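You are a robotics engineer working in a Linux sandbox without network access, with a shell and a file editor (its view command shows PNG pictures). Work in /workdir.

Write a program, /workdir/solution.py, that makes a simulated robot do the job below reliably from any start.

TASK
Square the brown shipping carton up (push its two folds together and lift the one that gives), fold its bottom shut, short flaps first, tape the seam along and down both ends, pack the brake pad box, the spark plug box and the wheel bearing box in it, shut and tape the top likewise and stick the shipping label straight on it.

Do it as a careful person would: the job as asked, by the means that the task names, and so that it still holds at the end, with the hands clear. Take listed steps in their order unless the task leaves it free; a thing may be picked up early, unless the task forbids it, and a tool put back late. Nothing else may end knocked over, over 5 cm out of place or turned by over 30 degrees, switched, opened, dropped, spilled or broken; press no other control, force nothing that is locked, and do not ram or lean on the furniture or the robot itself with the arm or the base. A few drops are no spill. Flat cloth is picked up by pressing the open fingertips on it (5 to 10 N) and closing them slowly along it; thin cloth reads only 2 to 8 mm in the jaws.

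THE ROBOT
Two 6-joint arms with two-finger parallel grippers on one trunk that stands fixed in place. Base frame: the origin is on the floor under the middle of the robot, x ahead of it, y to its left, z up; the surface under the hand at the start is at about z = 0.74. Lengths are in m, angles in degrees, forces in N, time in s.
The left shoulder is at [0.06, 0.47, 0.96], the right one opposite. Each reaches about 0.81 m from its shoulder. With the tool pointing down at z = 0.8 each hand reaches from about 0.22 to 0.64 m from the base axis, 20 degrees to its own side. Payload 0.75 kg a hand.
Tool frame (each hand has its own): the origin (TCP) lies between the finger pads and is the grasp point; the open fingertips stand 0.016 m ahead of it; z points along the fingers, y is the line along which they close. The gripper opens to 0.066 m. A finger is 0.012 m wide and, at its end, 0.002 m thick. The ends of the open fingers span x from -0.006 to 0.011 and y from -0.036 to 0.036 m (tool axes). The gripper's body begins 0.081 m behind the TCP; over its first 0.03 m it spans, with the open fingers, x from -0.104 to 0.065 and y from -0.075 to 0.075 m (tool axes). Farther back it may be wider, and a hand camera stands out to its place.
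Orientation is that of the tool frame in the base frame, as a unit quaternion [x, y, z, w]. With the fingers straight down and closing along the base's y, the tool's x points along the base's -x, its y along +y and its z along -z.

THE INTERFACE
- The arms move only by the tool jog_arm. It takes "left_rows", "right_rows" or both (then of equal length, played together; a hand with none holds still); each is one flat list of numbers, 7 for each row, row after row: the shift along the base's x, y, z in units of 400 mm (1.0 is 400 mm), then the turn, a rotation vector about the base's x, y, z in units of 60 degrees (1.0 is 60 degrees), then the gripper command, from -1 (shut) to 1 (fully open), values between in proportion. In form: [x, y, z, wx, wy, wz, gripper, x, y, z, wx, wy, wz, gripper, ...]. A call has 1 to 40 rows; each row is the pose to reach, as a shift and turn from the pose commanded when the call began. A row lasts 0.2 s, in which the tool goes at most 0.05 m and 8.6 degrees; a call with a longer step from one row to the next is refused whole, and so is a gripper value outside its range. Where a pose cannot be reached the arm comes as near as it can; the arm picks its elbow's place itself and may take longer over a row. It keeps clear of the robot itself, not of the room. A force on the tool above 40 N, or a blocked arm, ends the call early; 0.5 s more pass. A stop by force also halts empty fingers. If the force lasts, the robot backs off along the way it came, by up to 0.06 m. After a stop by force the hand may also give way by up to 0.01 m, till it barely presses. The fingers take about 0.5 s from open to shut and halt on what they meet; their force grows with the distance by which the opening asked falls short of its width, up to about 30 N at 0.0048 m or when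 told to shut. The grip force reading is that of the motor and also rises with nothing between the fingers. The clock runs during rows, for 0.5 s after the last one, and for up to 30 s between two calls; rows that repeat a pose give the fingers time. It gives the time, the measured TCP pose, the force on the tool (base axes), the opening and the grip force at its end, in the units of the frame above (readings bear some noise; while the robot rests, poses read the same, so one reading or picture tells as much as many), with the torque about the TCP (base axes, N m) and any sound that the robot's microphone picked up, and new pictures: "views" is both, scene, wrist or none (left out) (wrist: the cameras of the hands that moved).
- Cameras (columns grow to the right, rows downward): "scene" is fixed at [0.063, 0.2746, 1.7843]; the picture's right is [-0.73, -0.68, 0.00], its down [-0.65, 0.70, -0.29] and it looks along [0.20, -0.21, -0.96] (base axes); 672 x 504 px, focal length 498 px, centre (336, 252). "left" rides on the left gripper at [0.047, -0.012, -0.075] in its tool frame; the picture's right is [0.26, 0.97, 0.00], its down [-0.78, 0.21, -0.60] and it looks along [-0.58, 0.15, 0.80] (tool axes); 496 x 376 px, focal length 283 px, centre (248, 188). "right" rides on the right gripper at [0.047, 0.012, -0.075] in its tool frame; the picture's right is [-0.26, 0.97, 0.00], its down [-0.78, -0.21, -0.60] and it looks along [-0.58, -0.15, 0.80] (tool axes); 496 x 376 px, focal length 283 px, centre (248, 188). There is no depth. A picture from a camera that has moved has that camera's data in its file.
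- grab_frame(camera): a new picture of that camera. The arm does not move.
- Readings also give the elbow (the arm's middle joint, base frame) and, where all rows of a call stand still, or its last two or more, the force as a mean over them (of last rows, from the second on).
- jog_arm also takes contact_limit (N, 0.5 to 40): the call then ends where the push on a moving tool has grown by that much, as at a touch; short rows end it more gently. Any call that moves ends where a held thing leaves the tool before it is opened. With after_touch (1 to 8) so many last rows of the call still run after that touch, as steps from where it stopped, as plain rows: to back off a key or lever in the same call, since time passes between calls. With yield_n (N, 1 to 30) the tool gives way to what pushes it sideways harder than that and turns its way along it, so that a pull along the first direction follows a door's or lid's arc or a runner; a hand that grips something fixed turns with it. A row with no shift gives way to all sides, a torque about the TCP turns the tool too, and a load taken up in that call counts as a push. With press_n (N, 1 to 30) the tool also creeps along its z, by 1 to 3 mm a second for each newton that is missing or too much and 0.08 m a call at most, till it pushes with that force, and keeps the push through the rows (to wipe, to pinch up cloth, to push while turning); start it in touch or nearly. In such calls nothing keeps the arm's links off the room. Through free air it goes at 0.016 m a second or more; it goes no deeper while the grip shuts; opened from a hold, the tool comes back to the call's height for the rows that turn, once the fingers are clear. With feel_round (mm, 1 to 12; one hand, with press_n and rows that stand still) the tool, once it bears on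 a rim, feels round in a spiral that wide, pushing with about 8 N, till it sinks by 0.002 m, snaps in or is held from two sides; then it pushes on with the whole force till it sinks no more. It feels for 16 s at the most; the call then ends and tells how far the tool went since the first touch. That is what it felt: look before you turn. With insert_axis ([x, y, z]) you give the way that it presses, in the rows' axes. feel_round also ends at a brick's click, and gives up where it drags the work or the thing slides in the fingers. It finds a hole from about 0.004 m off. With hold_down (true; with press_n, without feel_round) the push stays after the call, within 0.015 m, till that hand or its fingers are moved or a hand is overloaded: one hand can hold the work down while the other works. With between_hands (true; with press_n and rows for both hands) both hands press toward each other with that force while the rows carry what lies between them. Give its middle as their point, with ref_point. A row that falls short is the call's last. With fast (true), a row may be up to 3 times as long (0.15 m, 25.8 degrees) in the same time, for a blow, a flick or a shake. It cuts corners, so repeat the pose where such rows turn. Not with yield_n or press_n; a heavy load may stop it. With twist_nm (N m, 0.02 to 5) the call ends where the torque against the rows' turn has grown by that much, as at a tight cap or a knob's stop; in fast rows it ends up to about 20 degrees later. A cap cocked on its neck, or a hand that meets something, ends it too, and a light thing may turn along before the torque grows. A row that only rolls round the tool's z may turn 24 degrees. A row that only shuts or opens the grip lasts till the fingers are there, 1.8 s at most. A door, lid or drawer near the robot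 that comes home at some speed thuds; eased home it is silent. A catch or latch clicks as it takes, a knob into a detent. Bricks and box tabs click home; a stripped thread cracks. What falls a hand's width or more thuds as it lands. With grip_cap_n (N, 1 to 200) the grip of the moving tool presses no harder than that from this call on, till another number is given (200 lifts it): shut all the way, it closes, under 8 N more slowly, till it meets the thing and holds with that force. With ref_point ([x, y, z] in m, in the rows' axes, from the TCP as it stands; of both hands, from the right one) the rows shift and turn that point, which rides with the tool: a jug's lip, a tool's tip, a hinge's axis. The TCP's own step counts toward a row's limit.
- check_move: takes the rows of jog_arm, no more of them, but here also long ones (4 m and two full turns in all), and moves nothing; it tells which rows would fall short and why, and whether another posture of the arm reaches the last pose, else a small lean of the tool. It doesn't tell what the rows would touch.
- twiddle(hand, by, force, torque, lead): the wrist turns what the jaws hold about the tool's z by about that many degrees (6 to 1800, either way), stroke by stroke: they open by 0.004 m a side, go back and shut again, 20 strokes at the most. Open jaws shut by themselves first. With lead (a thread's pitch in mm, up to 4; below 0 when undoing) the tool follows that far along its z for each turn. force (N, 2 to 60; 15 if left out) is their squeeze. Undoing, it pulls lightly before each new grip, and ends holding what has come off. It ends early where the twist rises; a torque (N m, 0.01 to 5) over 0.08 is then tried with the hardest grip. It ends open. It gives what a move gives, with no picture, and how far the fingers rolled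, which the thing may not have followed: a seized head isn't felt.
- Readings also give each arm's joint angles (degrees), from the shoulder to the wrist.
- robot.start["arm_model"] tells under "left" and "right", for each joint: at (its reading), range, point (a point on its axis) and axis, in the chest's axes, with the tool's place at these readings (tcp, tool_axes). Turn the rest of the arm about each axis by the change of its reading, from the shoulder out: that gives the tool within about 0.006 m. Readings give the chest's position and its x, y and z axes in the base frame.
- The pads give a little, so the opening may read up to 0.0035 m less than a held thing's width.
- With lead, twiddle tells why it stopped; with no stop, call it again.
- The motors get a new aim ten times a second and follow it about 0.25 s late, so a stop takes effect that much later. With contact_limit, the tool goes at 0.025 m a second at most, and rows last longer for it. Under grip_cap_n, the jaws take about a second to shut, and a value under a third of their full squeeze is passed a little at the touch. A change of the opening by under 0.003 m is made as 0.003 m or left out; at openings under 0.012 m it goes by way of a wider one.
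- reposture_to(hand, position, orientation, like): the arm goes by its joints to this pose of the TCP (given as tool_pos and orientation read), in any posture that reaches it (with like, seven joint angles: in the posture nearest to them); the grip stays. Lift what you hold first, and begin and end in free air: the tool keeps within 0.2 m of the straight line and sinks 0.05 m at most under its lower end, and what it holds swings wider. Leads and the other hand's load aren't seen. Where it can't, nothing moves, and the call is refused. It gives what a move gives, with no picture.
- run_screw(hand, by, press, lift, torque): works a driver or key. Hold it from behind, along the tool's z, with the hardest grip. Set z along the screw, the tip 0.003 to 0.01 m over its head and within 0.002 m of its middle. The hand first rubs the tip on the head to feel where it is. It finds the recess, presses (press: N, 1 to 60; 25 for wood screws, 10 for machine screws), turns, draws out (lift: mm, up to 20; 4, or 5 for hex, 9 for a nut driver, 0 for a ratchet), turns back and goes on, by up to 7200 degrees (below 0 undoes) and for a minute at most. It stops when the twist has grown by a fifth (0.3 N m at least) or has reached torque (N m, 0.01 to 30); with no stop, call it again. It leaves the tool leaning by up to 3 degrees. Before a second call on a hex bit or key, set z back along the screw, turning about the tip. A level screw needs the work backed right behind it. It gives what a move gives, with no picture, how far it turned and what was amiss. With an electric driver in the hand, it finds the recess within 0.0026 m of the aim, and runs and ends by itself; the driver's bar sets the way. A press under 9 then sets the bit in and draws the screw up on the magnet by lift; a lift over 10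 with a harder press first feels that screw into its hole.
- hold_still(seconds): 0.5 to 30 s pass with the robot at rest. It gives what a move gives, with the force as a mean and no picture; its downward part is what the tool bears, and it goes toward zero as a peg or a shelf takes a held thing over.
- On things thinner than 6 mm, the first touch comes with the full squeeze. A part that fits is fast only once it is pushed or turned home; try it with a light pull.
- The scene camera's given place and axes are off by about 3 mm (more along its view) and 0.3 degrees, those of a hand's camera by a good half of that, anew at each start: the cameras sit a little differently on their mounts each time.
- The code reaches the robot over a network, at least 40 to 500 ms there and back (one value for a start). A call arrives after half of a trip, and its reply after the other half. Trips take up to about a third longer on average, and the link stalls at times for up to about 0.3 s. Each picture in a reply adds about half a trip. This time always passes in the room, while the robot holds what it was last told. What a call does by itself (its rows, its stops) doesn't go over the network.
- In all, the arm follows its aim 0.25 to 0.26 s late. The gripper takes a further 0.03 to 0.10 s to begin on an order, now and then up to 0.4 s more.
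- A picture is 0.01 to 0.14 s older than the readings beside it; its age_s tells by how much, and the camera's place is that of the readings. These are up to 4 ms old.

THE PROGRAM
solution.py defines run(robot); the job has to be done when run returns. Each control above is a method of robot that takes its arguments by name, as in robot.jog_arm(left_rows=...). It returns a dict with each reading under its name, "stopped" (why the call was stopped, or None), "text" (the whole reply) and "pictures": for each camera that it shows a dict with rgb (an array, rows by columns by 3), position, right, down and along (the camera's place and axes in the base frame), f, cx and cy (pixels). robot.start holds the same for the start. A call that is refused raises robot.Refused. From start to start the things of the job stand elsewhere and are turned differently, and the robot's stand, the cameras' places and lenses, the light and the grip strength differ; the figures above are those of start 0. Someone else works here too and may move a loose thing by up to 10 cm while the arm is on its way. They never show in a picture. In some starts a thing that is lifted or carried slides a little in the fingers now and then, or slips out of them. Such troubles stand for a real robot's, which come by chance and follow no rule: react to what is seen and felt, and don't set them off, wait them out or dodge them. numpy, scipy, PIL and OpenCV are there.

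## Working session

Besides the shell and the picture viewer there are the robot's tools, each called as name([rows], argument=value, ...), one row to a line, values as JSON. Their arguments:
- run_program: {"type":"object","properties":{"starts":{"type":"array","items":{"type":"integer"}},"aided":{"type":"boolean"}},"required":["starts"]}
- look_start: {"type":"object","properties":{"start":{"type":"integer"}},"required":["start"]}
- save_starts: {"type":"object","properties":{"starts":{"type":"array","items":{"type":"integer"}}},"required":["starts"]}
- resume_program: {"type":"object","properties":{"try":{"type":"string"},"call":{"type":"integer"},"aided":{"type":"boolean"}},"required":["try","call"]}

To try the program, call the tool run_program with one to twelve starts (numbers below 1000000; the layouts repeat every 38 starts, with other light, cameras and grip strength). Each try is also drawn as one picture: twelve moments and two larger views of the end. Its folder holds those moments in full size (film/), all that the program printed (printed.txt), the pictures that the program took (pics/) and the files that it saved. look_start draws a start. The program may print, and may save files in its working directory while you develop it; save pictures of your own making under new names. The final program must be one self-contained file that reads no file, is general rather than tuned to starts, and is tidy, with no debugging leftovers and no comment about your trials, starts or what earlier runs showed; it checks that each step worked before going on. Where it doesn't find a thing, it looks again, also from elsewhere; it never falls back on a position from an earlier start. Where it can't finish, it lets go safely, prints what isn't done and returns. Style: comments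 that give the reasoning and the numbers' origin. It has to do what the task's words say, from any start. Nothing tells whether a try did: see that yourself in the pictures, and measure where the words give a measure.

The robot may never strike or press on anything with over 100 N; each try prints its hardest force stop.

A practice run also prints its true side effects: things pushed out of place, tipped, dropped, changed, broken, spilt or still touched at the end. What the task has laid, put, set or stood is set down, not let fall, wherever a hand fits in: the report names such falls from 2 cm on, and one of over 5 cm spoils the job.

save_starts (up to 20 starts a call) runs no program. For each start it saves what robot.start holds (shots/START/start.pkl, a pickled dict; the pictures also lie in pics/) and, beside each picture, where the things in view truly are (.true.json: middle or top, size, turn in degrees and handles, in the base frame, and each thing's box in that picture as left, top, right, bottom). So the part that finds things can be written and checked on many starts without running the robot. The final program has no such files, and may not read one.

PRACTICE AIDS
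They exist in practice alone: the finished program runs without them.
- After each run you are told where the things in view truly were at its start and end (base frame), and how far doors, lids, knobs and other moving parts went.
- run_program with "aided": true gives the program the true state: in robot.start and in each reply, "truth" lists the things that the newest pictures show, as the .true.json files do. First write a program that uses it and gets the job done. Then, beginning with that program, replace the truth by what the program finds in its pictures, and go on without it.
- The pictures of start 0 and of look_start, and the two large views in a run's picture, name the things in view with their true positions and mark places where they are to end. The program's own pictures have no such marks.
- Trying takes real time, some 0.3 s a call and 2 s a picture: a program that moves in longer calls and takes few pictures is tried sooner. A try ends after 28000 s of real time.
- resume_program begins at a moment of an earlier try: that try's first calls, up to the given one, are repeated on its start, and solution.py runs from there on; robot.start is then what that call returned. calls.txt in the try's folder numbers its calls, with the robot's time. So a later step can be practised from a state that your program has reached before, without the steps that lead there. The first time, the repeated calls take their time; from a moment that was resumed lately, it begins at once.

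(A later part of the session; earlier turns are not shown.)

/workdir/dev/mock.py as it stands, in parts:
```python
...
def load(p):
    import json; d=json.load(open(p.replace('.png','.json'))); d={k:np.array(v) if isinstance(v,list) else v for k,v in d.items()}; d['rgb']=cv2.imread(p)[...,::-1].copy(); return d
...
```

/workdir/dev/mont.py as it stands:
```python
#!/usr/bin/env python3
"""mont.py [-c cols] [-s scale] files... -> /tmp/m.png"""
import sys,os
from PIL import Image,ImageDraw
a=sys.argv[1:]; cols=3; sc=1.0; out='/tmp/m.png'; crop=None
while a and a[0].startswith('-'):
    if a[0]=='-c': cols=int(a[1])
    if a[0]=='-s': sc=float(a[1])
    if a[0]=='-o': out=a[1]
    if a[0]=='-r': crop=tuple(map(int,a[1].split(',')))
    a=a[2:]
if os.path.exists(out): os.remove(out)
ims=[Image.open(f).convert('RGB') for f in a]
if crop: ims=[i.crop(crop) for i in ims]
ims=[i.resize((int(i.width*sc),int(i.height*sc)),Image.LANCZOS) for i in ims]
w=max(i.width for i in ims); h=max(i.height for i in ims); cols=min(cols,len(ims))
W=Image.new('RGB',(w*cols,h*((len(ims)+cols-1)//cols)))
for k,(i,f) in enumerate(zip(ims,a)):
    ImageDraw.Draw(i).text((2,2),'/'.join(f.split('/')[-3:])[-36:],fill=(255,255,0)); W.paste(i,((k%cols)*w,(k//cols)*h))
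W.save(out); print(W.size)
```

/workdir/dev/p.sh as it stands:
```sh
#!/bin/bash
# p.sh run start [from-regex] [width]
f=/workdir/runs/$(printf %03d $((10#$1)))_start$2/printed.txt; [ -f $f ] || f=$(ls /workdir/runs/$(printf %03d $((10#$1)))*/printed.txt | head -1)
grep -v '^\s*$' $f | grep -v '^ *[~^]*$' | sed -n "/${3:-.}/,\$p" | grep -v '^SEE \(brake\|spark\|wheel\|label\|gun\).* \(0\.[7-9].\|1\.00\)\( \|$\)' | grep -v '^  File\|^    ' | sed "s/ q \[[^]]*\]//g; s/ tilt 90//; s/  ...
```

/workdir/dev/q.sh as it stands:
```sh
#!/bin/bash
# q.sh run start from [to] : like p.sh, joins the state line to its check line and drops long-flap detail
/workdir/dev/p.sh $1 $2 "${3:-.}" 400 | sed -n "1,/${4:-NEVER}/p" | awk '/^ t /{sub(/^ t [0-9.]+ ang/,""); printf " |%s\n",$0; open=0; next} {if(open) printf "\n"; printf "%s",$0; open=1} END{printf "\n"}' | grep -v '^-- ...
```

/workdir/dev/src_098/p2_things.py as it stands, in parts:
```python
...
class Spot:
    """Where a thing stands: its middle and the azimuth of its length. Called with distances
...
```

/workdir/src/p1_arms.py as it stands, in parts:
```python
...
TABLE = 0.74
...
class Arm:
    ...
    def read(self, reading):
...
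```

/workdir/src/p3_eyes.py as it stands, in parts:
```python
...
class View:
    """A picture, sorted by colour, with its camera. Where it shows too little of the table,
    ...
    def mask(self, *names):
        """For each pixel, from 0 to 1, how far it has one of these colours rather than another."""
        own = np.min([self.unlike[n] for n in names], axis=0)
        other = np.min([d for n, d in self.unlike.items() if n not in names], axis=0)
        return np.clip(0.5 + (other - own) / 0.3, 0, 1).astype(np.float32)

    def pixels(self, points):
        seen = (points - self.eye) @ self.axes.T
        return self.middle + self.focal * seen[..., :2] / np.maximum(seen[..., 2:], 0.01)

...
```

run_program(starts=[0,1,2], aided=true)

```text
start 0: the program ran to its end; ended at 292 s after 150 calls; force stops 0; side effects: none; picture: runs/099_start0/film.png
truly, at the start (base frame, m): brake pad box middle [0.339, 0.373, 0.755], turned 102.0 degrees; brown shipping carton inside top [0.262, 0.083, 0.828], turned -59.0 degrees; spark plug box middle [0.229, 0.303, 0.752], turned -72.0 degrees; wheel bearing box middle [0.249, -0.267, 0.752], turned -99.0 degrees; shipping label middle [0.52, 0.364, 0.815], turned -82.0 degrees; label feeder middle [0.546, 0.367, 0.777], turned -82.0 degrees; brown shipping carton front bottom flap middle [0.22, 0.058, 0.742], turned to 0.0 degrees (shut 90.0, open 0.0); brown shipping carton back bottom flap middle [0.307, -0.088, 0.752], turned to 0.0 degrees (shut 90.0, open 0.0); brown shipping carton left bottom flap middle [0.206, 0.09, 0.749], turned to 0.0 degrees (shut 90.0, open 0.0); brown shipping carton back wall middle [0.388, -0.04, 0.752], turned to 178.0 degrees (shut 90.0, open 0.0); brown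 shipping carton left wall middle [0.283, 0.136, 0.749], turned to 2.0 degrees (shut 90.0, open 0.0); brown shipping carton front top flap middle [0.381, 0.154, 0.742], turned to 0.0 degrees (shut 90.0, open 0.0); brown shipping carton back top flap middle [0.468, 0.008, 0.752], turned to 0.0 degrees (shut 90.0, open 0.0); brown shipping carton left top flap middle [0.36, 0.182, 0.749], turned to 0.0 degrees (shut 90.0, open 0.0); red tape gun middle [0.389, -0.254, 0.769], turned 22.0 degrees
truly, at the end (base frame, m): brown shipping carton middle [0.317, 0.095, 0.742], turned -88.0 degrees; brake pad box middle [0.339, 0.373, 0.755], turned 102.0 degrees; spark plug box middle [0.227, 0.33, 0.752], turned -84.0 degrees; wheel bearing box middle [0.249, -0.267, 0.752], turned -99.0 degrees; shipping label middle [0.52, 0.364, 0.815], turned -82.0 degrees; brown shipping carton left bottom flap middle [0.223, 0.205, 0.828], turned to 0.7 degrees (shut 90.0, open 0.0); brown shipping carton left wall middle [0.313, 0.208, 0.828], turned to 84.1 degrees (shut 90.0, open 0.0)
truly, parts that move: brown shipping carton front bottom flap turns from 90 (shut) to 0 (open) degrees: 0 at the start, 0 to 0.4 on the way, 0.4 at the end; brown shipping carton back bottom flap turns from 90 (shut) to 0 (open) degrees: 0 at the start, 0 to 0.1 on the way, 0.1 at the end; brown shipping carton left bottom flap turns from 90 (shut) to 0 (open) degrees: 0 at the start, 0 to 0.7 on the way, 0.7 at the end; brown shipping carton back wall turns from 90 (shut) to 0 (open) degrees: 178 at the start, 45 to 178 on the way, 95.9 at the end; brown shipping carton left wall turns from 90 (shut) to 0 (open) degrees: 2 at the start, 2 to 135 on the way, 84.1 at the end; brown shipping carton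 front top flap turns from 90 (shut) to 0 (open) degrees: 0 at the start, 0 to 0.7 on the way, 0.7 at the end; brown shipping carton back top flap turns from 90 (shut) to 0 (open) degrees: 0 at the start, 0 to 0.1 on the way, 0.1 at the end; brown shipping carton left top flap turns from 90 (shut) to 0 (open) degrees: 0 at the start, 0 to 0 on the way, 0 at the end

start 1: the program ran to its end; ended at 967 s after 368 calls; force stops 0; side effects: none; picture: runs/099_start1/film.png
truly, at the start (base frame, m): brown shipping carton middle [0.358, 0.055, 0.742], turned -90.0 degrees; brake pad box middle [0.321, 0.306, 0.755], turned 114.0 degrees; brown shipping carton inside top [0.313, 0.055, 0.828], turned -90.0 degrees; spark plug box middle [0.223, 0.28, 0.752], turned -94.0 degrees; wheel bearing box middle [0.223, -0.34, 0.752], turned -84.0 degrees; shipping label middle [0.443, 0.305, 0.815], turned -90.0 degrees; brown shipping carton back wall middle [0.358, -0.115, 0.752], turned to 178.0 degrees (shut 90.0, open 0.0); brown shipping carton back bottom flap middle [0.264, -0.115, 0.752], turned to 0.0 degrees (shut 90.0, open 0.0); label feeder middle [0.469, 0.305, 0.777], turned -90.0 degrees; brown shipping carton back top flap middle [0.452, -0.115, 0.752], turned to 0.0 degrees (shut 90.0, open 0.0); brown shipping carton left wall middle [0.358, 0.09, 0.749], turned to 2.0 degrees (shut 90.0, open 0.0); brown shipping carton front bottom flap middle [0.264, 0.055, 0.742], turned to 0.0 degrees (shut 90.0, open 0.0); brown shipping carton front top flap middle [0.452, 0.055, 0.742], turned to 0.0 degrees (shut 90.0, open 0.0); brown shipping carton left bottom flap middle [0.268, 0.09, 0.749], turned to 0.0 degrees (shut 90.0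, open 0.0); brown shipping carton left top flap middle [0.448, 0.09, 0.749], turned to 0.0 degrees (shut 90.0, open 0.0); red tape gun middle [0.382, -0.381, 0.769], turned 10.0 degrees
truly, at the end (base frame, m): brown shipping carton middle [0.343, -0.102, 0.876], turned -24.0 degrees; brake pad box middle [0.321, 0.306, 0.755], turned 114.0 degrees; brown shipping carton inside top [0.378, -0.023, 0.921], turned -24.0 degrees; spark plug box middle [0.223, 0.28, 0.752], turned -94.0 degrees; wheel bearing box middle [0.223, -0.34, 0.752], turned -84.0 degrees; shipping label middle [0.443, 0.305, 0.815], turned -90.0 degrees; red tape gun middle [0.418, -0.377, 0.769], turned 13.0 degrees
truly, parts that move: brown shipping carton back wall turns from 90 (shut) to 0 (open) degrees: 178 at the start, 45 to 178 on the way, 92.2 at the end; brown shipping carton back bottom flap turns from 90 (shut) to 0 (open) degrees: 0 at the start, -5.2 to 90.3 on the way, 90.3 at the end; brown shipping carton back top flap turns from 90 (shut) to 0 (open) degrees: 0 at the start, -2.2 to 7.9 on the way, -0.4 at the end; brown shipping carton left wall turns from 90 (shut) to 0 (open) degrees: 2 at the start, 2 to 135 on the way, 87.8 at the end; brown shipping carton front bottom flap turns from 90 (shut) to 0 (open) degrees: 0 at the start, -7.4 to 90.4 on the way, 90.4 at the end; brown shipping carton front top flap turns from 90 (shut) to 0 (open) degrees: 0 at the start, -1.4 to 4.3 on the way, 4.3 at the end; brown shipping carton left bottom flap turns from 90 (shut) to 0 (open) degrees: 0 at the start, 0 to 156.3 on the way, 95.4 at the end; brown shipping carton left top flap turns from 90 (shut) to 0 (open) degrees: 0 at the start, 0 to 0.1 on the way, 0.1 at the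 end

start 2: the program ran to its end; ended at 212 s after 107 calls; force stops 0; side effects: none; picture: runs/099_start2/film.png
truly, at the start (base frame, m): brown shipping carton middle [0.414, 0.14, 0.742], turned -73.0 degrees; brake pad box middle [0.331, 0.478, 0.755], turned 15.0 degrees; brown shipping carton inside top [0.371, 0.127, 0.828], turned -73.0 degrees; spark plug box middle [0.379, 0.335, 0.752], turned -84.0 degrees; wheel bearing box middle [0.352, -0.208, 0.752], turned -86.0 degrees; shipping label middle [0.582, 0.318, 0.815], turned -74.0 degrees; brown shipping carton back bottom flap middle [0.374, -0.05, 0.752], turned to 0.0 degrees (shut 90.0, open 0.0); brown shipping carton front bottom flap middle [0.324, 0.112, 0.742], turned to 0.0 degrees (shut 90.0, open 0.0); brown shipping carton left bottom flap middle [0.318, 0.147, 0.749], turned to 0.0 degrees (shut 90.0, open 0.0); brown shipping carton back wall middle [0.464, -0.023, 0.752], turned to 178.0 degrees (shut 90.0, open 0.0); brown shipping carton left wall middle [0.404, 0.173, 0.749], turned to 2.0 degrees (shut 90.0, open 0.0); brown shipping carton left top flap middle [0.49, 0.2, 0.749], turned to 0.0 degrees (shut 90.0, open 0.0); brown shipping carton back top flap middle [0.554, 0.005, 0.752], turned to 0.0 degrees (shut 90.0, open 0.0); label feeder middle [0.607, 0.325, 0.777], turned -74.0 degrees; brown shipping carton front top flap middle [0.504, 0.167, 0.742], turned to 0.0 degrees (shut 90.0, open 0.0); red tape gun middle [0.433, -0.31, 0.769], turned 10.0 degrees
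truly, at the end (base frame, m): brown shipping carton middle [0.375, 0.085, 0.742], turned -88.0 degrees; brake pad box middle [0.331, 0.478, 0.755], turned 15.0 degrees; brown shipping carton inside top [0.33, 0.084, 0.828], turned -88.0 degrees; spark plug box middle [0.379, 0.335, 0.752], turned -84.0 degrees; wheel bearing box middle [0.353, -0.286, 0.752], turned -89.0 degrees; shipping label middle [0.582, 0.318, 0.815], turned -74.0 degrees
truly, parts that move: brown shipping carton back bottom flap turns from 90 (shut) to 0 (open) degrees: 0 at the start, 0 to 0 on the way, 0 at the end; brown shipping carton front bottom flap turns from 90 (shut) to 0 (open) degrees: 0 at the start, 0 to 0 on the way, 0 at the end; brown shipping carton left bottom flap turns from 90 (shut) to 0 (open) degrees: 0 at the start, 0 to 0 on the way, 0 at the end; brown shipping carton back wall turns from 90 (shut) to 0 (open) degrees: 178 at the start, 178 to 178 on the way, 178 at the end; brown shipping carton left wall turns from 90 (shut) to 0 (open) degrees: 2 at the start, 2 to 2 on the way, 2 at the end; brown shipping carton left top flap turns from 90 (shut) to 0 (open) degrees: 0 at the start, 0 to 0 on the way, 0 at the end; brown shipping carton back top flap turns from 90 (shut) to 0 (open) degrees: 0 at the start, 0 to 0 on the way, 0 at the end; brown shipping carton front top flap turns from 90 (shut) to 0 (open) degrees: 0 at the start, 0 to 0 on the way, 0 at the end
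```

```bash
cd /workdir; for s in 0 2; do echo "#### $s"; W=150 dev/q.sh 099 $s | grep -v '^CLIP\|^seam' | head -70; done
```

```text
#### 0
===== square the carton up 0
SEE lying (.3017,.1035,-59.2) .76 corner 5.1
goal (.3267,.1155,-90.0)
bared 0
SEE lying (.3285,.1129,-89.0) .92 corner 5.4
bared 0
table [0 0]
-- 22 l [6 18 -7] F [2 -2 1] r [13 -18 -2] F [0 0 -4] | 2 None None tilt None 
-- 44 l [4 10 -5] F [-3 2 4] r [6 -10 -1] F [0 -1 -2] | 2 None None tilt None 
-- 68 l [3 9 -3] F [0 0 -5] r [8 -8 -2] F [-3 -5 0] | 2 None None tilt None 
-- off l [1 1 -1] F [4 -3 -3] r [9 -1 14] F [-4 -8 0] | 2 None None tilt None 
-- deep l [0 0 -1] F [-1 -1 -4] r [4 5 18] F [-6 -11 0] | 2 None None tilt None 
-- back l [0 0 -1] F [0 -1 -4] r [-2 0 2] F [4 7 0] | 2 None None tilt None 
SEE lying (.3275,.0980,-87.7) .90 corner 4.6
Trying to square the carton up: the carton does not stay open.
-- trouble l [0 0 0] F [-3 -3 -4] r [0 0 0] F [-2 3 -4] | None None None tilt None [(brake, [.339, .373, .755], 102.0, 0), (spark, [.229, .303, .752],
SEE lying (.3276,.0978,-87.7) .88 corner 4.4
goal (.3276,.1218,-90.0)
bared 0
SEE lying (.3269,.1187,-89.5) .97 corner 4.4
bared 0
table [-.0004 -.0006]
-- 22 l [-1 3 0] F [0 11 1] r [2 0 3] F [0 -14 -1] | 21.5 None None tilt None 
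-- 44 l [1 1 2] F [-4 9 3] r [2 -3 0] F [-1 -6 -1] | 44.9 [.328, .072, .742] -90 
-- 68 l [-4 1 -4] F [-1 12 3] r [-1 5 4] F [-4 -15 0] | 58.7 [.33, .086, .746] -90 tilt 2 
-- off l [-2 11 -9] F [4 -8 4] r [5 -3 4] F [-2 -4 8] | 85 [.324, .095, .742] -91 
-- deep l [0 0 0] F [0 -1 -3] r [4 5 19] F [-6 -12 0] | 22.5 None None tilt None 
-- back l [0 0 0] F [-1 0 -4] r [-1 -1 1] F [6 7 0] | 22.5 None None tilt None 
SEE lying (.3236,.1621,-88.4) .66 corner 21.3
Trying to square the carton up: the carton does not stay open.
-- trouble l [0 0 0] F [-2 -2 -3] r [0 0 0] F [-2 3 -4] | None None None tilt None [(brake, [.339, .373, .755], 102.0, 0), (spark, [.227, .33, .752], 
SEE spark (.2327,.3276,-83.3) .55 err 6 -2 1 
SEE lying (.3243,.1622,-88.6) .68 corner 21
bared 0
table [-.0004 -.0006]
-- 22 l [4 0 2] F [-4 13 1] r [2 -3 -2] F [-1 -11 -1] | 24.7 None None tilt None 
-- 44 l [4 -1 1] F [-4 6 5] r [4 -5 0] F [0 -4 -2] | 45.2 [.321, .12, .742] -89 
-- 68 l [3 2 0] F [0 5 -2] r [5 -3 0] F [-4 -10 0] | 69.9 [.319, .114, .742] -89 
-- off l [4 -1 3] F [4 -1 -4] r [2 -2 3] F [-1 -6 7] | 93.3 None None tilt None 
-- deep l [0 -1 -1] F [0 0 -4] r [0 2 2] F [-3 -9 10] | 135 None None tilt None 
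-- back l [0 -1 -1] F [0 0 -4] r [0 -3 -3] F [3 7 3] | 84.7 [.317, .095, .742] -88 
SEE lying (.3333,.0104,-88.6) .60 err 16 -85 -1 corner 122.2 true 84.1
Trying to square the carton up: the carton does not stay open.
-- trouble l [0 0 0] F [-3 -3 -4] r [0 0 0] F [-2 2 -3] | 84.1 [.317, .095, .742] -88 [(brake, [.339, .373, .755], 102.0, 0), (spark, [.227, .33, .752
SEE spark (.2326,.3288,-82.5) .59 err 6 -1 1 
SEE lying (.3334,.0104,-88.6) .62 err 16 -85 -1 corner 122.3
SEE lying (.3273,.0914,-89.2) .61 err 10 -4 -1 corner 67
Trying to square the carton up: the carton does not stay open.
-- trouble l [0 0 0] F [-3 -2 -4] r [0 0 0] F [3 -3 2] | None [.317, .095, .742] -88 [(brake, [.339, .373, .755], 102.0, 0), (spark, [.227, .33, .752]
Not done: square the carton up; stand it up; turn it; fold the bottoms short flaps; fold the bottoms long flaps; tape the bottom; turn the carton over
#### 2
===== square the carton up 0
SEE lying (.4102,.1393,-72.7) .93 err -4 -1 0 corner 6.5
goal (.4102,.1153,-90.0)
bared 0
SEE lying (.4205,.1150,-88.3) .94 err -4 -1 1 corner 6.3
goal (.3955,.1150,-88.3)
bared 0
SEE lying (.4007,.1157,-88.3) .93 err -3 -0 -0 corner 6.5
bared 0
table [0 0]
-- 22 l [17 38 -4] F [0 0 6] r [22 -28 -1] F [-1 -1 -4] | 2 [.395, .072, .742] -85 
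-- 44 l [10 30 -7] F [-2 2 11] r [13 -17 1] F [-1 0 -4] | 2 [.398, .035, .742] -85 
-- 68 l [13 25 3] F [-1 0 -3] r [13 -13 0] F [-4 -6 0] | 2 [.398, .035, .742] -85 
-- off l [9 13 6] F [4 -3 -3] r [12 -4 15] F [-5 -8 -1] | 2 [.398, .035, .742] -85 
-- deep l [0 0 0] F [-1 0 -3] r [6 2 20] F [-6 -10 0] | 2 [.398, .035, .742] -85 
-- back l [0 0 0] F [0 -1 -4] r [0 -2 2] F [6 6 -1] | 2 [.398, .035, .742] -85 
SEE lying (.3946,.0346,-85.0) .88 err -3 -0 0 corner 6
Trying to square the carton up: the carton does not stay open.
-- trouble l [0 0 0] F [-2 -1 -4] r [0 0 0] F [-2 3 -3] | None [.398, .035, .742] -85 [(brake, [.331, .478, .755], 15.0, 0), (spark, [.379, .335, .752
SEE lying (.3946,.0343,-85.0) .90 err -3 -1 0 corner 6.1
goal (.3696,.0823,-90.0)
bared 0
SEE lying (.3812,-.0978,-85.8) .78 err 5 -173 1 corner 170.8
SEE lying (.3815,-.0979,-85.8) .78 err 6 -173 1 corner 171.2
Trying to square the carton up: the carton does not stay open.
-- trouble l [0 0 0] F [-2 -2 -4] r [0 0 0] F [-1 2 -2] | None [.376, .075, .742] -87 [(brake, [.331, .478, .755], 15.0, 0), (spark, [.379, .335, .752
SEE lying (.3811,-.0978,-85.8) .80 err 5 -173 1 corner 170.8
SEE lying (.3812,-.0978,-85.8) .79 err 5 -173 1 corner 170.9
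Trying to square the carton up: the carton does not stay open.
-- trouble l [0 0 0] F [4 2 2] r [0 0 0] F [2 -2 2] | None [.376, .075, .742] -87 [(brake, [.331, .478, .755], 15.0, 0), (spark, [.379, .335, .752], -
SEE lying (.3695,.0760,-86.6) .76 err -6 1 0 corner 10.3
goal (.3695,.0880,-90.0)
bared 0
SEE lying (.3750,-.0883,-87.4) .81 err -0 -173 1 corner 170.5
SEE lying (.3745,-.0883,-87.5) .81 err -0 -173 0 corner 170.6
Trying to square the carton up: the carton does not stay open.
-- trouble l [0 0 0] F [-3 -2 -3] r [0 0 0] F [-2 3 -3] | None [.375, .085, .742] -88 [(brake, [.331, .478, .755], 15.0, 0), (spark, [.379, .335, .752
Not done: square the carton up; stand it up; turn it; fold the bottoms short flaps; fold the bottoms long flaps; tape the bottom; turn the carton over
```

```bash
cd /workdir && W=130 dev/q.sh 099 1 | sed -E 's/\| F [^|]*\|//; s/ o [-0-9 ]+$//' | grep -v '^CLIP\|^seam' | head -150
```

```text
===== square the carton up 0
SEE lying (.3620,.0583,-90.4) .83 err 4 3 -0 corner 5.2
goal (.3620,.0703,-83.0)
bared 0
SEE lying (.3621,.0681,-83.4) .85 err 4 3 -0 corner 4.6
bared 0
table [.0001 .0004]
-- 22 l [-1 4 -1] F [0 9 1] r [3 -2 2] F [0 -12 -2] | 21.3 [.36, .063, .742] -84 
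-- 44 l [1 2 1] F [-4 7 3] r [1 -6 0] F [1 -4 -1] | 44.4 [.367, .019, .742] -84 
-- 68 l [-3 2 -4] F [-2 8 0] r [-2 2 2] F [-4 -11 0] | 55.5 [.366, .037, .747] -84 tilt 3 
-- off l [0 2 1] F [4 -3 -4] r [-4 0 0] F [0 -5 9] | 84.3 [.367, .035, .742] -84 
-- deep l [1 0 0] F [-1 1 -4] r [-3 3 -2] F [-6 -10 13] | 135 [.368, .008, .742] -85 
-- back l [0 0 0] F [-1 -1 -5] r [0 -4 -7] F [2 4 6] | 85.1 [.362, -.009, .744] -85 tilt 2 {frontT 2} 
SEE lying (.3664,-.0083,-84.9) .91 err 4 1 0 corner 85.9
===== stand it up 121.8
bared 0
-- clamped l [2 2 -1] F [-3 9 4] r [4 -4 0] F [-3 -8 3] | 89.9 [.361, -.014, .742] -86 
-- turned l [6 4 -2] F [-5 10 2] r [6 -4 2] F [-6 -10 1] | 96.5 [.283, -.03, .921] -93 
-- quarter l [2 1 2] F [5 -3 -5] r [0 0 3] F [4 1 -5] | 93.6 [.293, -.025, .876] -93 
SEE carton (.3859,-.0231,-93.9) .62 corner 93.6
===== turn it 170
SEE carton (.3859,-.0229,-93.9) .64 corner 93.6
bared 0
SEE carton (.3681,-.0029,-20.1) .74 corner 80
bared 0
SEE carton (.3575,.0009,-21.7) .72 corner 75.6
===== fold the bottoms short flaps 246.9
SEE carton (.3575,.0010,-21.8) .72 corner 75.6
bared 0
-- plough l [1 -1 -5] F [-6 9 4] r [-2 -1 -2] F [9 6 8] | 77.4 [.302, -.074, .876] -23 {backB -5, frontB -7, leftB 37, rightB 31} 
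-- shut l [11 0 -2] F [-5 -1 6] r [-15 10 0] F [0 -7 4] | 81.8 [.304, -.079, .876] -23 {backB -3, frontB -7, frontT 3, leftB 52, r
-- deep l [1 -2 0] F [3 5 4] r [2 -1 -1] F [-2 9 7] | 87.4 [.318, -.083, .876] -23 {leftB 156, rightB 151} 
-- short done l [0 0 0] F [-4 10 -3] r [0 0 0] F [-1 0 -3] | 87.9 [.319, -.084, .876] -23 {leftB 96, rightB 92} 
===== fold the bottoms long flaps 301.8
SEE carton (.3606,-.0027,-23.4) .68 corner 87.4
bared 0
-- 55 l [1 1 4] F [-1 11 1] r [2 3 6] F [-7 -12 3] | 87.7 [.324, -.073, .876] -24 {backB 60, backT 4, frontB 54, leftB 95, rightB 
-- 90 l [6 5 1] F [1 -1 6] r [0 -1 -1] F [1 0 7] | 87.7 [.325, -.071, .876] -24 {backB 90, backT 5, frontB 90, leftB 95, rightB 92
-- long done l [0 0 0] F [1 0 -4] r [0 0 0] F [1 0 -3] | 87.7 [.324, -.072, .876] -24 {backB 53, backT 2, frontB 53, leftB 95, rig
===== tape the bottom 361.6
SEE carton (.3654,.0081,-23.5) .88 corner 87.4
close [-2. -2. 2.] [-.3 -3.7 .5] .81
bared 0
-- sight | rol 127 1 41  TRUE 123 25 33 psi -1 hv -0 t97 box 4 -10 w21.8
close [3. 10. -27.] [0. 5.1 0. ] .64
-- sight | rol 119 -8 44  TRUE 115 3 39 psi -0 hv -10 t93 box 4 -10 w21.8
close [-4. -2. -3.] [0. 2.3 0. ] .76
-- 136 -47 0 -3 | rol 134 -2 -43  TRUE 138 2 -50 psi 1 hv -1 t90 w21.8
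-- 136 -45 0 -5 | rol 125 -1 -40  TRUE 139 3 -49 psi 4 hv 2 t90 w22.9 r
-- 131 30 3 | rol 127 4 33  TRUE 122 7 26 psi 1 hv -2 t92 w21.8 r
-- 102 30 9 | rol 96 1 35  TRUE 95 5 26 psi 8 hv -11 t94 w21.8
-- 100 8 9 -1 9 | rol 93 4 18  TRUE 89 3 10 psi 8 hv -12 t94 w21.8 r
-- 80 8 9 -2 9 | rol 70 4 18  TRUE 68 0 10 psi 8 hv -10 t92 w21.8 r
-- 55 8 9 -2 9 | rol 43 1 18  TRUE 40 -4 9 psi 7 hv -7 t91 w21.8 r
-- 0 8 9 -2 9 | rol -14 2 18  TRUE -14 -8 9 psi 7 hv -8 t90 w21.8 r
-- -50 8 9 -2 9 | rol -63 0 18  TRUE -63 -12 9 psi 8 hv -10 t90 w21.8 rr
-- -85 8 9 -2 9 | rol -98 0 18  TRUE -98 -15 9 psi 8 hv -12 t89 w21.8
-- -95 7 9 -1 9 | rol -100 2 18  TRUE -97 -15 9 psi 9 hv -13 t90 w21.8
-- -102 7 9 -1 9 | rol -109 1 18  TRUE -107 -18 10 psi 8 hv -12 t89 w21.8
-- -109 7 9 -1 9 | rol -116 1 18  TRUE -113 -17 9 psi 9 hv -12 t89 w21.8
-- -116 7 9 -1 9 | rol -131 -2 11  TRUE -130 -21 1 psi 8 hv -12 t88 w21.8
-- -135 14 9 | rol -136 -3 27  TRUE -134 -21 18 psi 8 hv -17 t90 w21.8
-- -160 14 63 | rol -164 -3 32  TRUE -154 -23 26 psi 62 hv -2 t88 w21.8
-- back | rol -160 -3 24  TRUE -150 -22 19 psi 63 hv 1 t88 box 4 -5 w21.8
roller [-159. -3. -28.] .48
Trying to tape the bottom: the roller is not to be seen.
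-- trouble l [0 -1 0] F [-3 -1 -4] r [0 0 0] F [1 12 2] | 87.8 None None tilt None {backB 90, frontB 90, leftB 96, rightB 92} [(br
REMARK 578.1 ["right hand out of reach, approached as far as the arm can: row 11 (row 11: the arm cant take that pose from this po
SEE carton (.3717,.0046,-23.5) .87 corner 87.3
close [-12. -8. -4.] [-1.4 -1.3 .4] .82
bared 0
-- sight | rol 124 0 41  TRUE 120 29 38 psi -2 hv -0 t97 box 4 -13 w21.8 s
Trying to tape the bottom: the seam is not where it should be.
-- trouble l [0 0 0] F [-3 -2 -3] r [0 0 0] F [8 10 5] | 87.8 [.333, -.084, .876] -23 {backB 90, frontB 90, leftB 95, rightB 92} [
REMARK 676.2 ["right hand out of reach, approached as far as the arm can: row 39 (row 39: the arm cant take that pose from this po
REMARK 677.4 ["right hand out of reach, approached as far as the arm can: row 1 (row 1: the arm cant take that pose from this post
REMARK 678.5 ["right hand out of reach, approached as far as the arm can: row 1 (row 1: the arm cant take that pose from this post
REMARK 679.7 ["right hand out of reach, approached as far as the arm can: row 1 (row 1: the arm cant take that pose from this post
REMARK 680.9 ["right hand out of reach, approached as far as the arm can: row 1 (row 1: the arm cant take that pose from this post
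Trying to let go: right hand out of reach, approached as far as the arm can: row 1 (row 1: the arm cant take that pose from this p
REMARK 709.2 ["right hand out of reach, approached as far as the arm can: row 10 (row 10: the arm cant take that pose from this po
SEE carton (.3754,-.0035,-23.5) .86 corner 87.4
close [-13. -6. -4.] [-1.9 -1.9 .5] .83
bared 1
-- sight | rol 124 -1 39  TRUE 119 28 36 psi -1 hv 1 t97 box 5 -12 w21.8 s
Trying to tape the bottom: the seam is not where it should be.
-- trouble l [0 0 0] F [-3 -2 -4] r [0 0 0] F [10 11 4] | 87.8 [.338, -.094, .876] -24 {backB 90, frontB 90, leftB 95, rightB 92} 
REMARK 830.9 ["right hand out of reach, approached as far as the arm can: row 10 (row 10: the arm cant take that pose from this po
SEE carton (.3806,-.0125,-23.8) .85 corner 87.6
close [-11. -7. -5.] [-2.4 -4. .1] .81
bared 1
-- sight | rol 125 0 39  TRUE 114 16 26 psi -2 hv 1 t94 box 6 -13 w21.8 s
Trying to tape the bottom: the seam is not where it should be.
-- trouble l [0 -1 0] F [-2 -3 -3] r [0 0 0] F [9 10 4] | 87.8 [.343, -.102, .876] -24 {backB 90, frontB 90, leftB 95, rightB 92} 
REMARK 936.7 ["right hand out of reach, approached as far as the arm can: row 39 (row 39: the arm cant take that pose from this po
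REMARK 958.9 ["right hand out of reach, approached as far as the arm can: row 10 (row 10: the arm cant take that pose from this po
Not done: tape the bottom; turn the carton over; set it straight; pack the brake pad box; pack the spark plug box; pack the wheel 
```

```bash
cd /workdir && ls runs/099_start0/ && python dev/mont.py -c 3 -s 0.8 runs/099_start0/fit0[1-9].jpg
```

```text
calls.txt
data.pkl
film
film.png
fit01.jpg
fit02.jpg
fit03.jpg
fit04.jpg
fit05.jpg
fit06.jpg
fit07.jpg
fit08.jpg
fit09.jpg
fit10.jpg
pics
printed.txt
solution.py
truths.pkl
(1188, 900)
```

View /tmp/m.png

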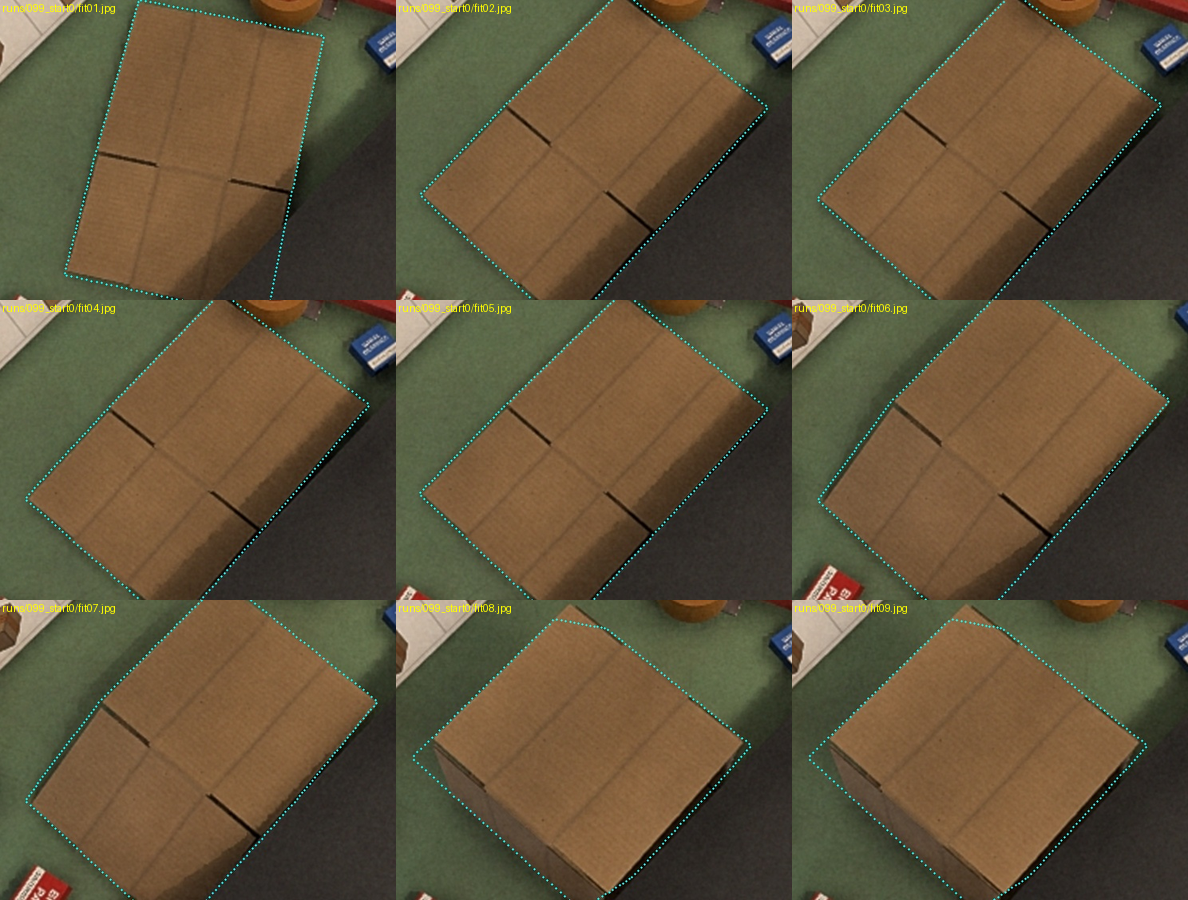

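```bash
cd /workdir && for s in 0 1 2; do ls -l --time-style=full-iso runs/099_start$s/ | awk '{print $7,$9}' | sort | sed -n '2p;$p'; ls runs/099_start$s/pics | wc -l; ls -l --time-style=full-iso runs/099_start$s/pics | awk '{print $7,$9}' | sort | sed -n '2p;$p'; done; ls runs/099_start1/fit*; python dev/mont.py -c 4 -s 0.7 runs/099_start1/fit0[4-9].jpg runs/099_start1/fit1*.jpg runs/099_start1/fit2[0-3].jpg
```

```text
00:00:00.000000000 calls.txt
15:36:08.976288324 film
88
00:00:00.000000000 000_left.json
00:00:00.000000000 165_scene.png
00:00:00.000000000 calls.txt
15:50:35.736324883 film
170
00:00:00.000000000 000_left.json
00:00:00.000000000 385_scene.png
00:00:00.000000000 calls.txt
15:34:29.836284143 film
68
00:00:00.000000000 000_left.json
00:00:00.000000000 119_scene.png
runs/099_start1/fit01.jpg
runs/099_start1/fit02.jpg
runs/099_start1/fit03.jpg
runs/099_start1/fit04.jpg
runs/099_start1/fit05.jpg
runs/099_start1/fit06.jpg
runs/099_start1/fit07.jpg
runs/099_start1/fit08.jpg
runs/099_start1/fit09.jpg
runs/099_start1/fit10.jpg
runs/099_start1/fit11.jpg
runs/099_start1/fit12.jpg
runs/099_start1/fit13.jpg
runs/099_start1/fit14.jpg
runs/099_start1/fit15.jpg
runs/099_start1/fit16.jpg
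runs/099_start1/fit17.jpg
runs/099_start1/fit18.jpg
runs/099_start1/fit19.jpg
runs/099_start1/fit20.jpg
runs/099_start1/fit21.jpg
runs/099_start1/fit22.jpg
runs/099_start1/fit23.jpg
runs/099_start1/fit24.jpg
runs/099_start1/fit25.jpg
runs/099_start1/fit26.jpg
runs/099_start1/fit27.jpg
runs/099_start1/fit28.jpg
runs/099_start1/fit29.jpg
(1388, 1315)
```

View /tmp/m.png

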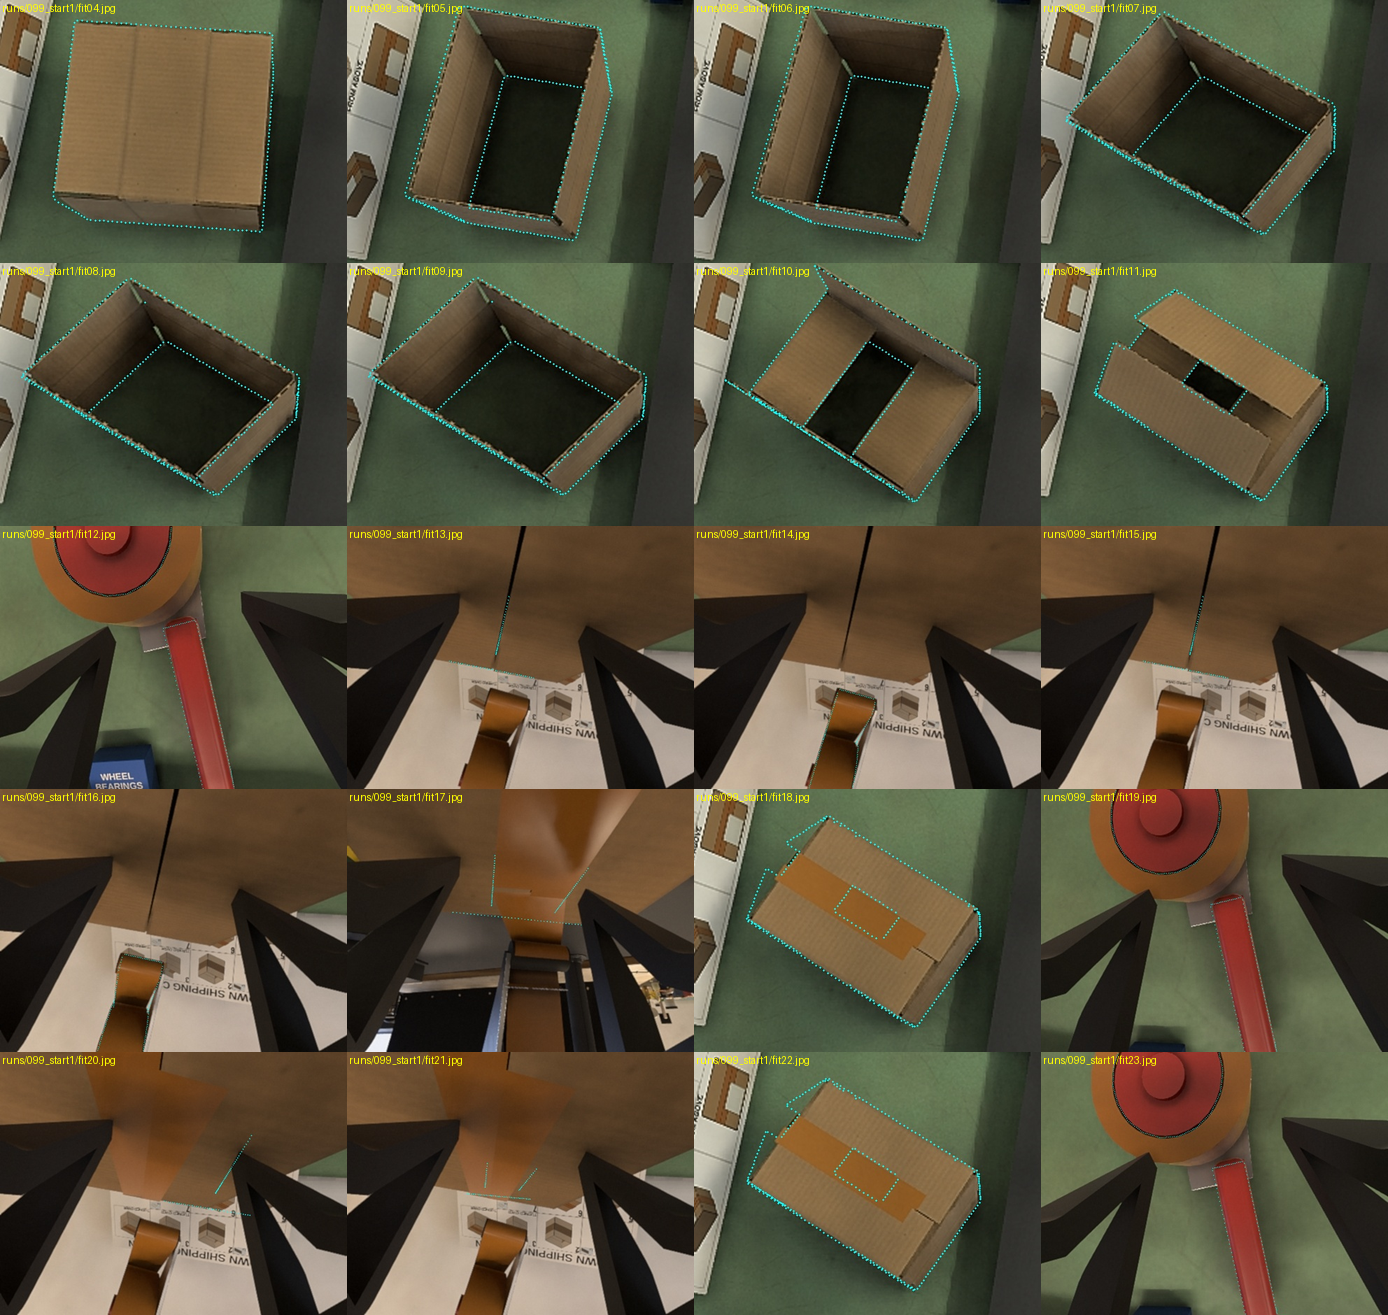

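```bash
cd /workdir; ls runs/099_start0/pics/*scene.png | xargs -n1 basename | tr '\n' ' '; echo; ls runs/099_start1/pics/*scene.png | xargs -n1 basename | head -12 | tr '\n' ' '; grep -n "^-- \|^SEE lying" runs/099_start0/printed.txt | cut -c1-150 | sed -n 9,18p; cat dev/mont.py
```

```text
000_scene.png 004_scene.png 005_scene.png 008_scene.png 019_scene.png 022_scene.png 036_scene.png 039_scene.png 042_scene.png 046_scene.png 050_scene.png 054_scene.png 058_scene.png 059_scene.png 064_scene.png 065_scene.png 068_scene.png 079_scene.png 082_scene.png 099_scene.png 102_scene.png 105_scene.png 109_scene.png 112_scene.png 116_scene.png 119_scene.png 120_scene.png 124_scene.png 125_scene.png 127_scene.png 136_scene.png 139_scene.png 142_scene.png 146_scene.png 149_scene.png 153_scene.png 156_scene.png 157_scene.png 162_scene.png 163_scene.png 164_scene.png 165_scene.png 
000_scene.png 003_scene.png 004_scene.png 007_scene.png 016_scene.png 019_scene.png 038_scene.png 041_scene.png 044_scene.png 049_scene.png 053_scene.png 057_scene.png 25:SEE lying (0.3275,0.0980,-87.7) 0.90  corner 4.6 true None
27:-- trouble   l lag [0 0 0] F [-3 -3 -4] at [0.221 0.58  1.043] q [ 34 -31 119   0  92  -1]  r lag [0 0 0] F [-2  3 -4] at [ 0.219 -0.581  1.044] q 
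34:SEE lying (0.3276,0.0978,-87.7) 0.88  corner 4.4 true None
37:SEE lying (0.3269,0.1187,-89.5) 0.97  corner 4.4 true None
40:-- 22   l lag [-1  3  0] F [ 0 11  1] at [0.327 0.205 0.759] q [-31  23 130 -69  27  34]  r lag [2 0 3] F [  0 -14  -1] at [ 0.327 -0.134  0.813] q
42:-- 44   l lag [1 1 2] F [-4  9  3] at [0.325 0.167 0.765] q [-28  29 131 -99  41  63]  r lag [ 2 -3  0] F [-1 -6 -1] at [ 0.328 -0.141  0.87 ] q [ 
44:-- 68   l lag [-4  1 -4] F [-1 12  3] at [0.33  0.195 0.79 ] q [-29  19 131 -75  33  37]  r lag [-1  5  4] F [ -4 -15   0] at [ 0.33  -0.09   0.906
46:-- off   l lag [-2 11 -9] F [ 4 -8  4] at [0.327 0.239 0.8  ] q [-24  14 134 -63  33  31]  r lag [ 5 -3  4] F [-2 -4  8] at [ 0.323 -0.013  0.919] 
48:-- deep   l lag [0 0 0] F [ 0 -1 -3] at [0.324 0.325 0.932] q [ -7 -10 130 -36  61  10]  r lag [ 4  5 19] F [ -6 -12   0] at [0.323 0.093 0.853] q 
50:-- back   l lag [0 0 0] F [-1  0 -4] at [0.325 0.325 0.932] q [ -7 -10 130 -36  61  10]  r lag [-1 -1  1] F [6 7 0] at [ 0.33  -0.062  0.916] q [52
#!/usr/bin/env python3
"""mont.py [-c cols] [-s scale] files... -> /tmp/m.png"""
import sys,os
from PIL import Image,ImageDraw
a=sys.argv[1:]; cols=3; sc=1.0; out='/tmp/m.png'; crop=None
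while a and a[0].startswith('-'):
    if a[0]=='-c': cols=int(a[1])
    if a[0]=='-s': sc=float(a[1])
    if a[0]=='-o': out=a[1]
    if a[0]=='-r': crop=tuple(map(int,a[1].split(',')))
    a=a[2:]
if os.path.exists(out): os.remove(out)
ims=[Image.open(f).convert('RGB') for f in a]
if crop: ims=[i.crop(crop) for i in ims]
ims=[i.resize((int(i.width*sc),int(i.height*sc)),Image.LANCZOS) for i in ims]
w=max(i.width for i in ims); h=max(i.height for i in ims); cols=min(cols,len(ims))
W=Image.new('RGB',(w*cols,h*((len(ims)+cols-1)//cols)))
for k,(i,f) in enumerate(zip(ims,a)):
    ImageDraw.Draw(i).text((2,2),'/'.join(f.split('/')[-3:])[-36:],fill=(255,255,0)); W.paste(i,((k%cols)*w,(k//cols)*h))
W.save(out); print(W.size)xargs: basename: terminated by signal 13
```

```bash
cd /workdir && python dev/mont.py -c 3 -s 1.1 -r 130,110,530,420 runs/099_start0/pics/{102,105,109}_scene.png runs/099_start1/pics/{041,044,049}_scene.png; W=150 dev/q.sh 081 7 . 'SEE carton' | grep '^--' | head -8;  W=150 dev/q.sh 081 14 . 'SEE carton' | grep '^--' | head -8
```

```text
(1320, 682)
-- 32 l [0 0 2] F [0 8 2] r [1 -2 0] F [0 -8 0] | 33 [.437, .022, .742] -90 
-- 44 l [-1 0 2] F [-4 9 2] r [1 -3 -2] F [-2 -7 1] | 45.8 [.438, -.004, .742] -91 
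-- 56 l [0 3 1] F [5 3 -4] r [2 -1 0] F [-5 -9 -1] | 57.5 [.436, -.005, .742] -91 
-- 68 l [-2 3 -1] F [1 6 -2] r [3 -1 1] F [-4 -9 1] | 69.5 [.434, -.006, .742] -91 
-- 80 l [-3 3 -2] F [1 6 -1] r [2 1 2] F [-4 -9 1] | 80.9 [.434, -.006, .742] -92 
-- 92 l [-2 1 -1] F [6 0 0] r [0 0 3] F [-2 -6 8] | 93.3 [.433, -.007, .742] -91 
-- off l [1 1 3] F [4 -4 -4] r [1 -1 3] F [-1 -5 7] | 93.6 [.433, -.007, .742] -91 
-- deep l [1 0 0] F [-1 -1 -4] r [0 4 3] F [-8 -10 10] | 135 [.429, -.008, .742] -91 
-- 32 l [3 4 1] F [1 8 2] r [4 -3 2] F [-1 -8 0] | 31.4 [.393, .079, .742] -93 
-- 44 l [3 3 1] F [-4 7 2] r [3 -5 1] F [0 -6 -1] | 43.5 [.393, .056, .742] -93 
-- 56 l [2 3 0] F [4 3 -4] r [2 -2 1] F [-4 -10 0] | 45.2 [.394, .069, .748] -93 tilt 3 
-- 68 l [0 3 -2] F [-2 8 1] r [0 3 3] F [-4 -12 0] | 57.6 [.395, .069, .746] -92 tilt 2 
-- 80 l [-2 1 -4] F [-2 9 2] r [-1 6 7] F [-5 -10 0] | 71.4 [.395, .068, .742] -92 
-- 92 l [-4 -2 -3] F [2 6 4] r [-2 5 2] F [-4 -11 12] | 84 [.396, .068, .742] -92 
-- off l [2 1 2] F [4 -3 -4] r [-2 1 1] F [-2 -6 10] | 85.5 [.396, .068, .742] -92 
-- deep l [1 0 -1] F [-1 0 -4] r [-2 1 -1] F [0 -1 16] | 135 [.395, .048, .742] -93 
```

View /tmp/m.png

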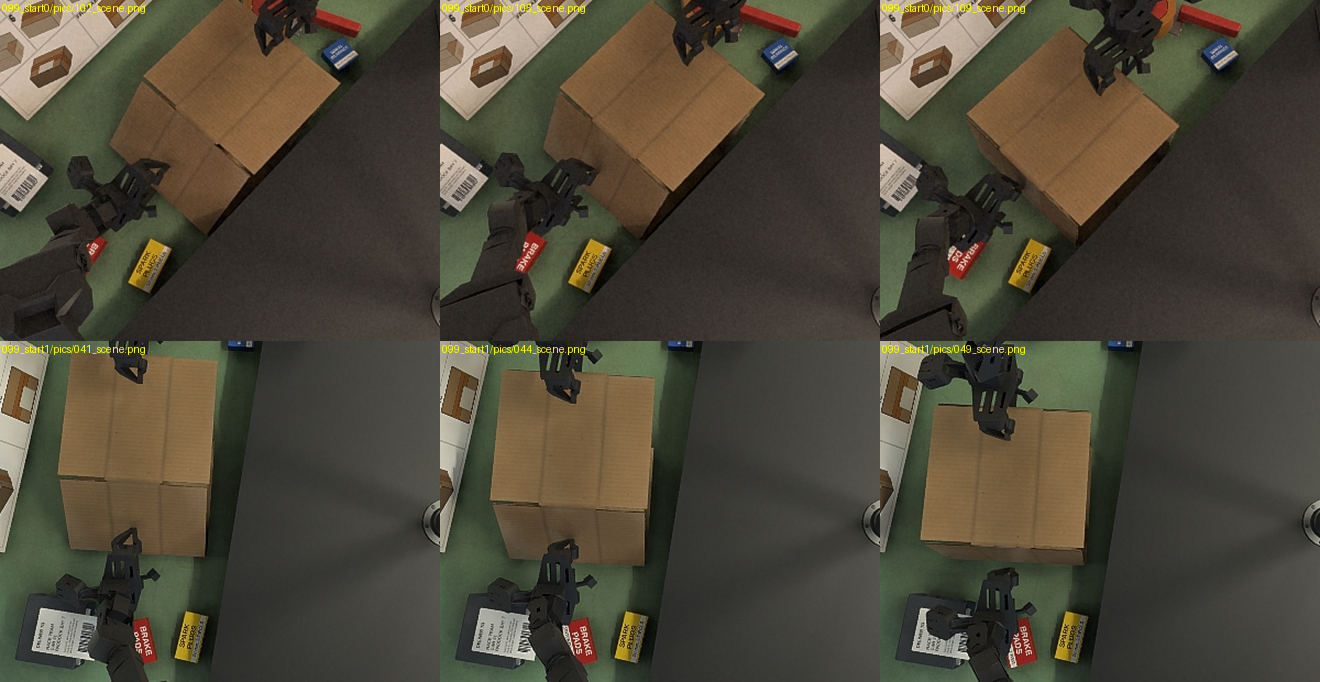

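```bash
cd /workdir && cat > dev/lib.py <<'EOF'
import sys, json, glob, os, pickle
import numpy as np, cv2
src = ''.join(open('/workdir/src/' + f).read() for f in ('p1_arms.py', 'dbg.py', 'p2_things.py', 'p3_eyes.py', 'p4_job.py', 'dbg_eyes.py'))
exec(compile(src, 'sol', 'exec'), globals())
def pic(path):
    d = json.load(open(path[:-4] + '.json')); d = d.get('camera', d) if isinstance(d.get('camera'), dict) else d
    d['rgb'] = cv2.imread(path)[..., ::-1].copy()
    for k in ('position', 'right', 'down', 'along'): d[k] = np.array(d[k], float)
    return d
os.makedirs('/tmp/w', exist_ok=True); os.chdir('/tmp/w')
EOF
cat runs/099_start0/pics/156_scene.json | head -c 600; echo; cat > /tmp/t1.py <<'EOF'
exec(open('/workdir/dev/lib.py').read())
v = View(pic('/workdir/runs/099_start0/pics/156_scene.png'))
s = Spot((0.317, 0.095), -88)
for nm, P in (('left wall', [s(-0.124 + 0.1*h, a, TABLE + h) for h in (0.02, 0.08, 0.14) for a in (-0.1, 0, 0.1)]), ('top', [s(0, 0, TABLE + .175)])):
    for p in P:
        px = np.int32(v.pixels(p)); print(nm, px, v.rgb[px[1], px[0]], np.round(v.tone[px[1], px[0]], 2), min(v.unlike, key=lambda n: v.unlike[n][px[1], px[0]]))
im = np.hstack([v.rgb[..., ::-1], np.dstack([255 * v.mask('card')] * 3).astype('u1')]); cv2.imwrite('/tmp/m.png', im)
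EOF
python /tmp/t1.py
```

```text
{"position": [0.063, 0.2746, 1.7843], "right": [-0.7299, -0.6836, 0.0], "down": [-0.6547, 0.6991, -0.2875], "along": [0.1965, -0.2098, -0.9578], "f": 497.7, "cx": 336.0, "cy": 252.0, "age_s": 0.022}
left wall [302 326] [29 29 18] [ 0.15 -0.04 -1.09] table
left wall [267 294] [57 52 36] [ 0.21  0.01 -0.58] table
left wall [233 264] [60 59 42] [ 0.16  0.02 -0.48] table
left wall [302 319] [67 50 34] [ 0.39 -0.03 -0.66] card
left wall [265 286] [94 74 58] [ 0.35  0.07 -0.35] card
left wall [229 254] [93 76 59] [ 0.32  0.08 -0.3 ] card
left wall [302 311] [79 59 41] [ 0.39 -0.02 -0.52] card
left wall [263 276] [89 71 56] [ 0.33  0.08 -0.35] card
left wall [225 243] [96 76 61] [ 0.34  0.1  -0.29] card
top [301 228] [127  92  58] [ 0.43 -0.11 -0.11] card
```

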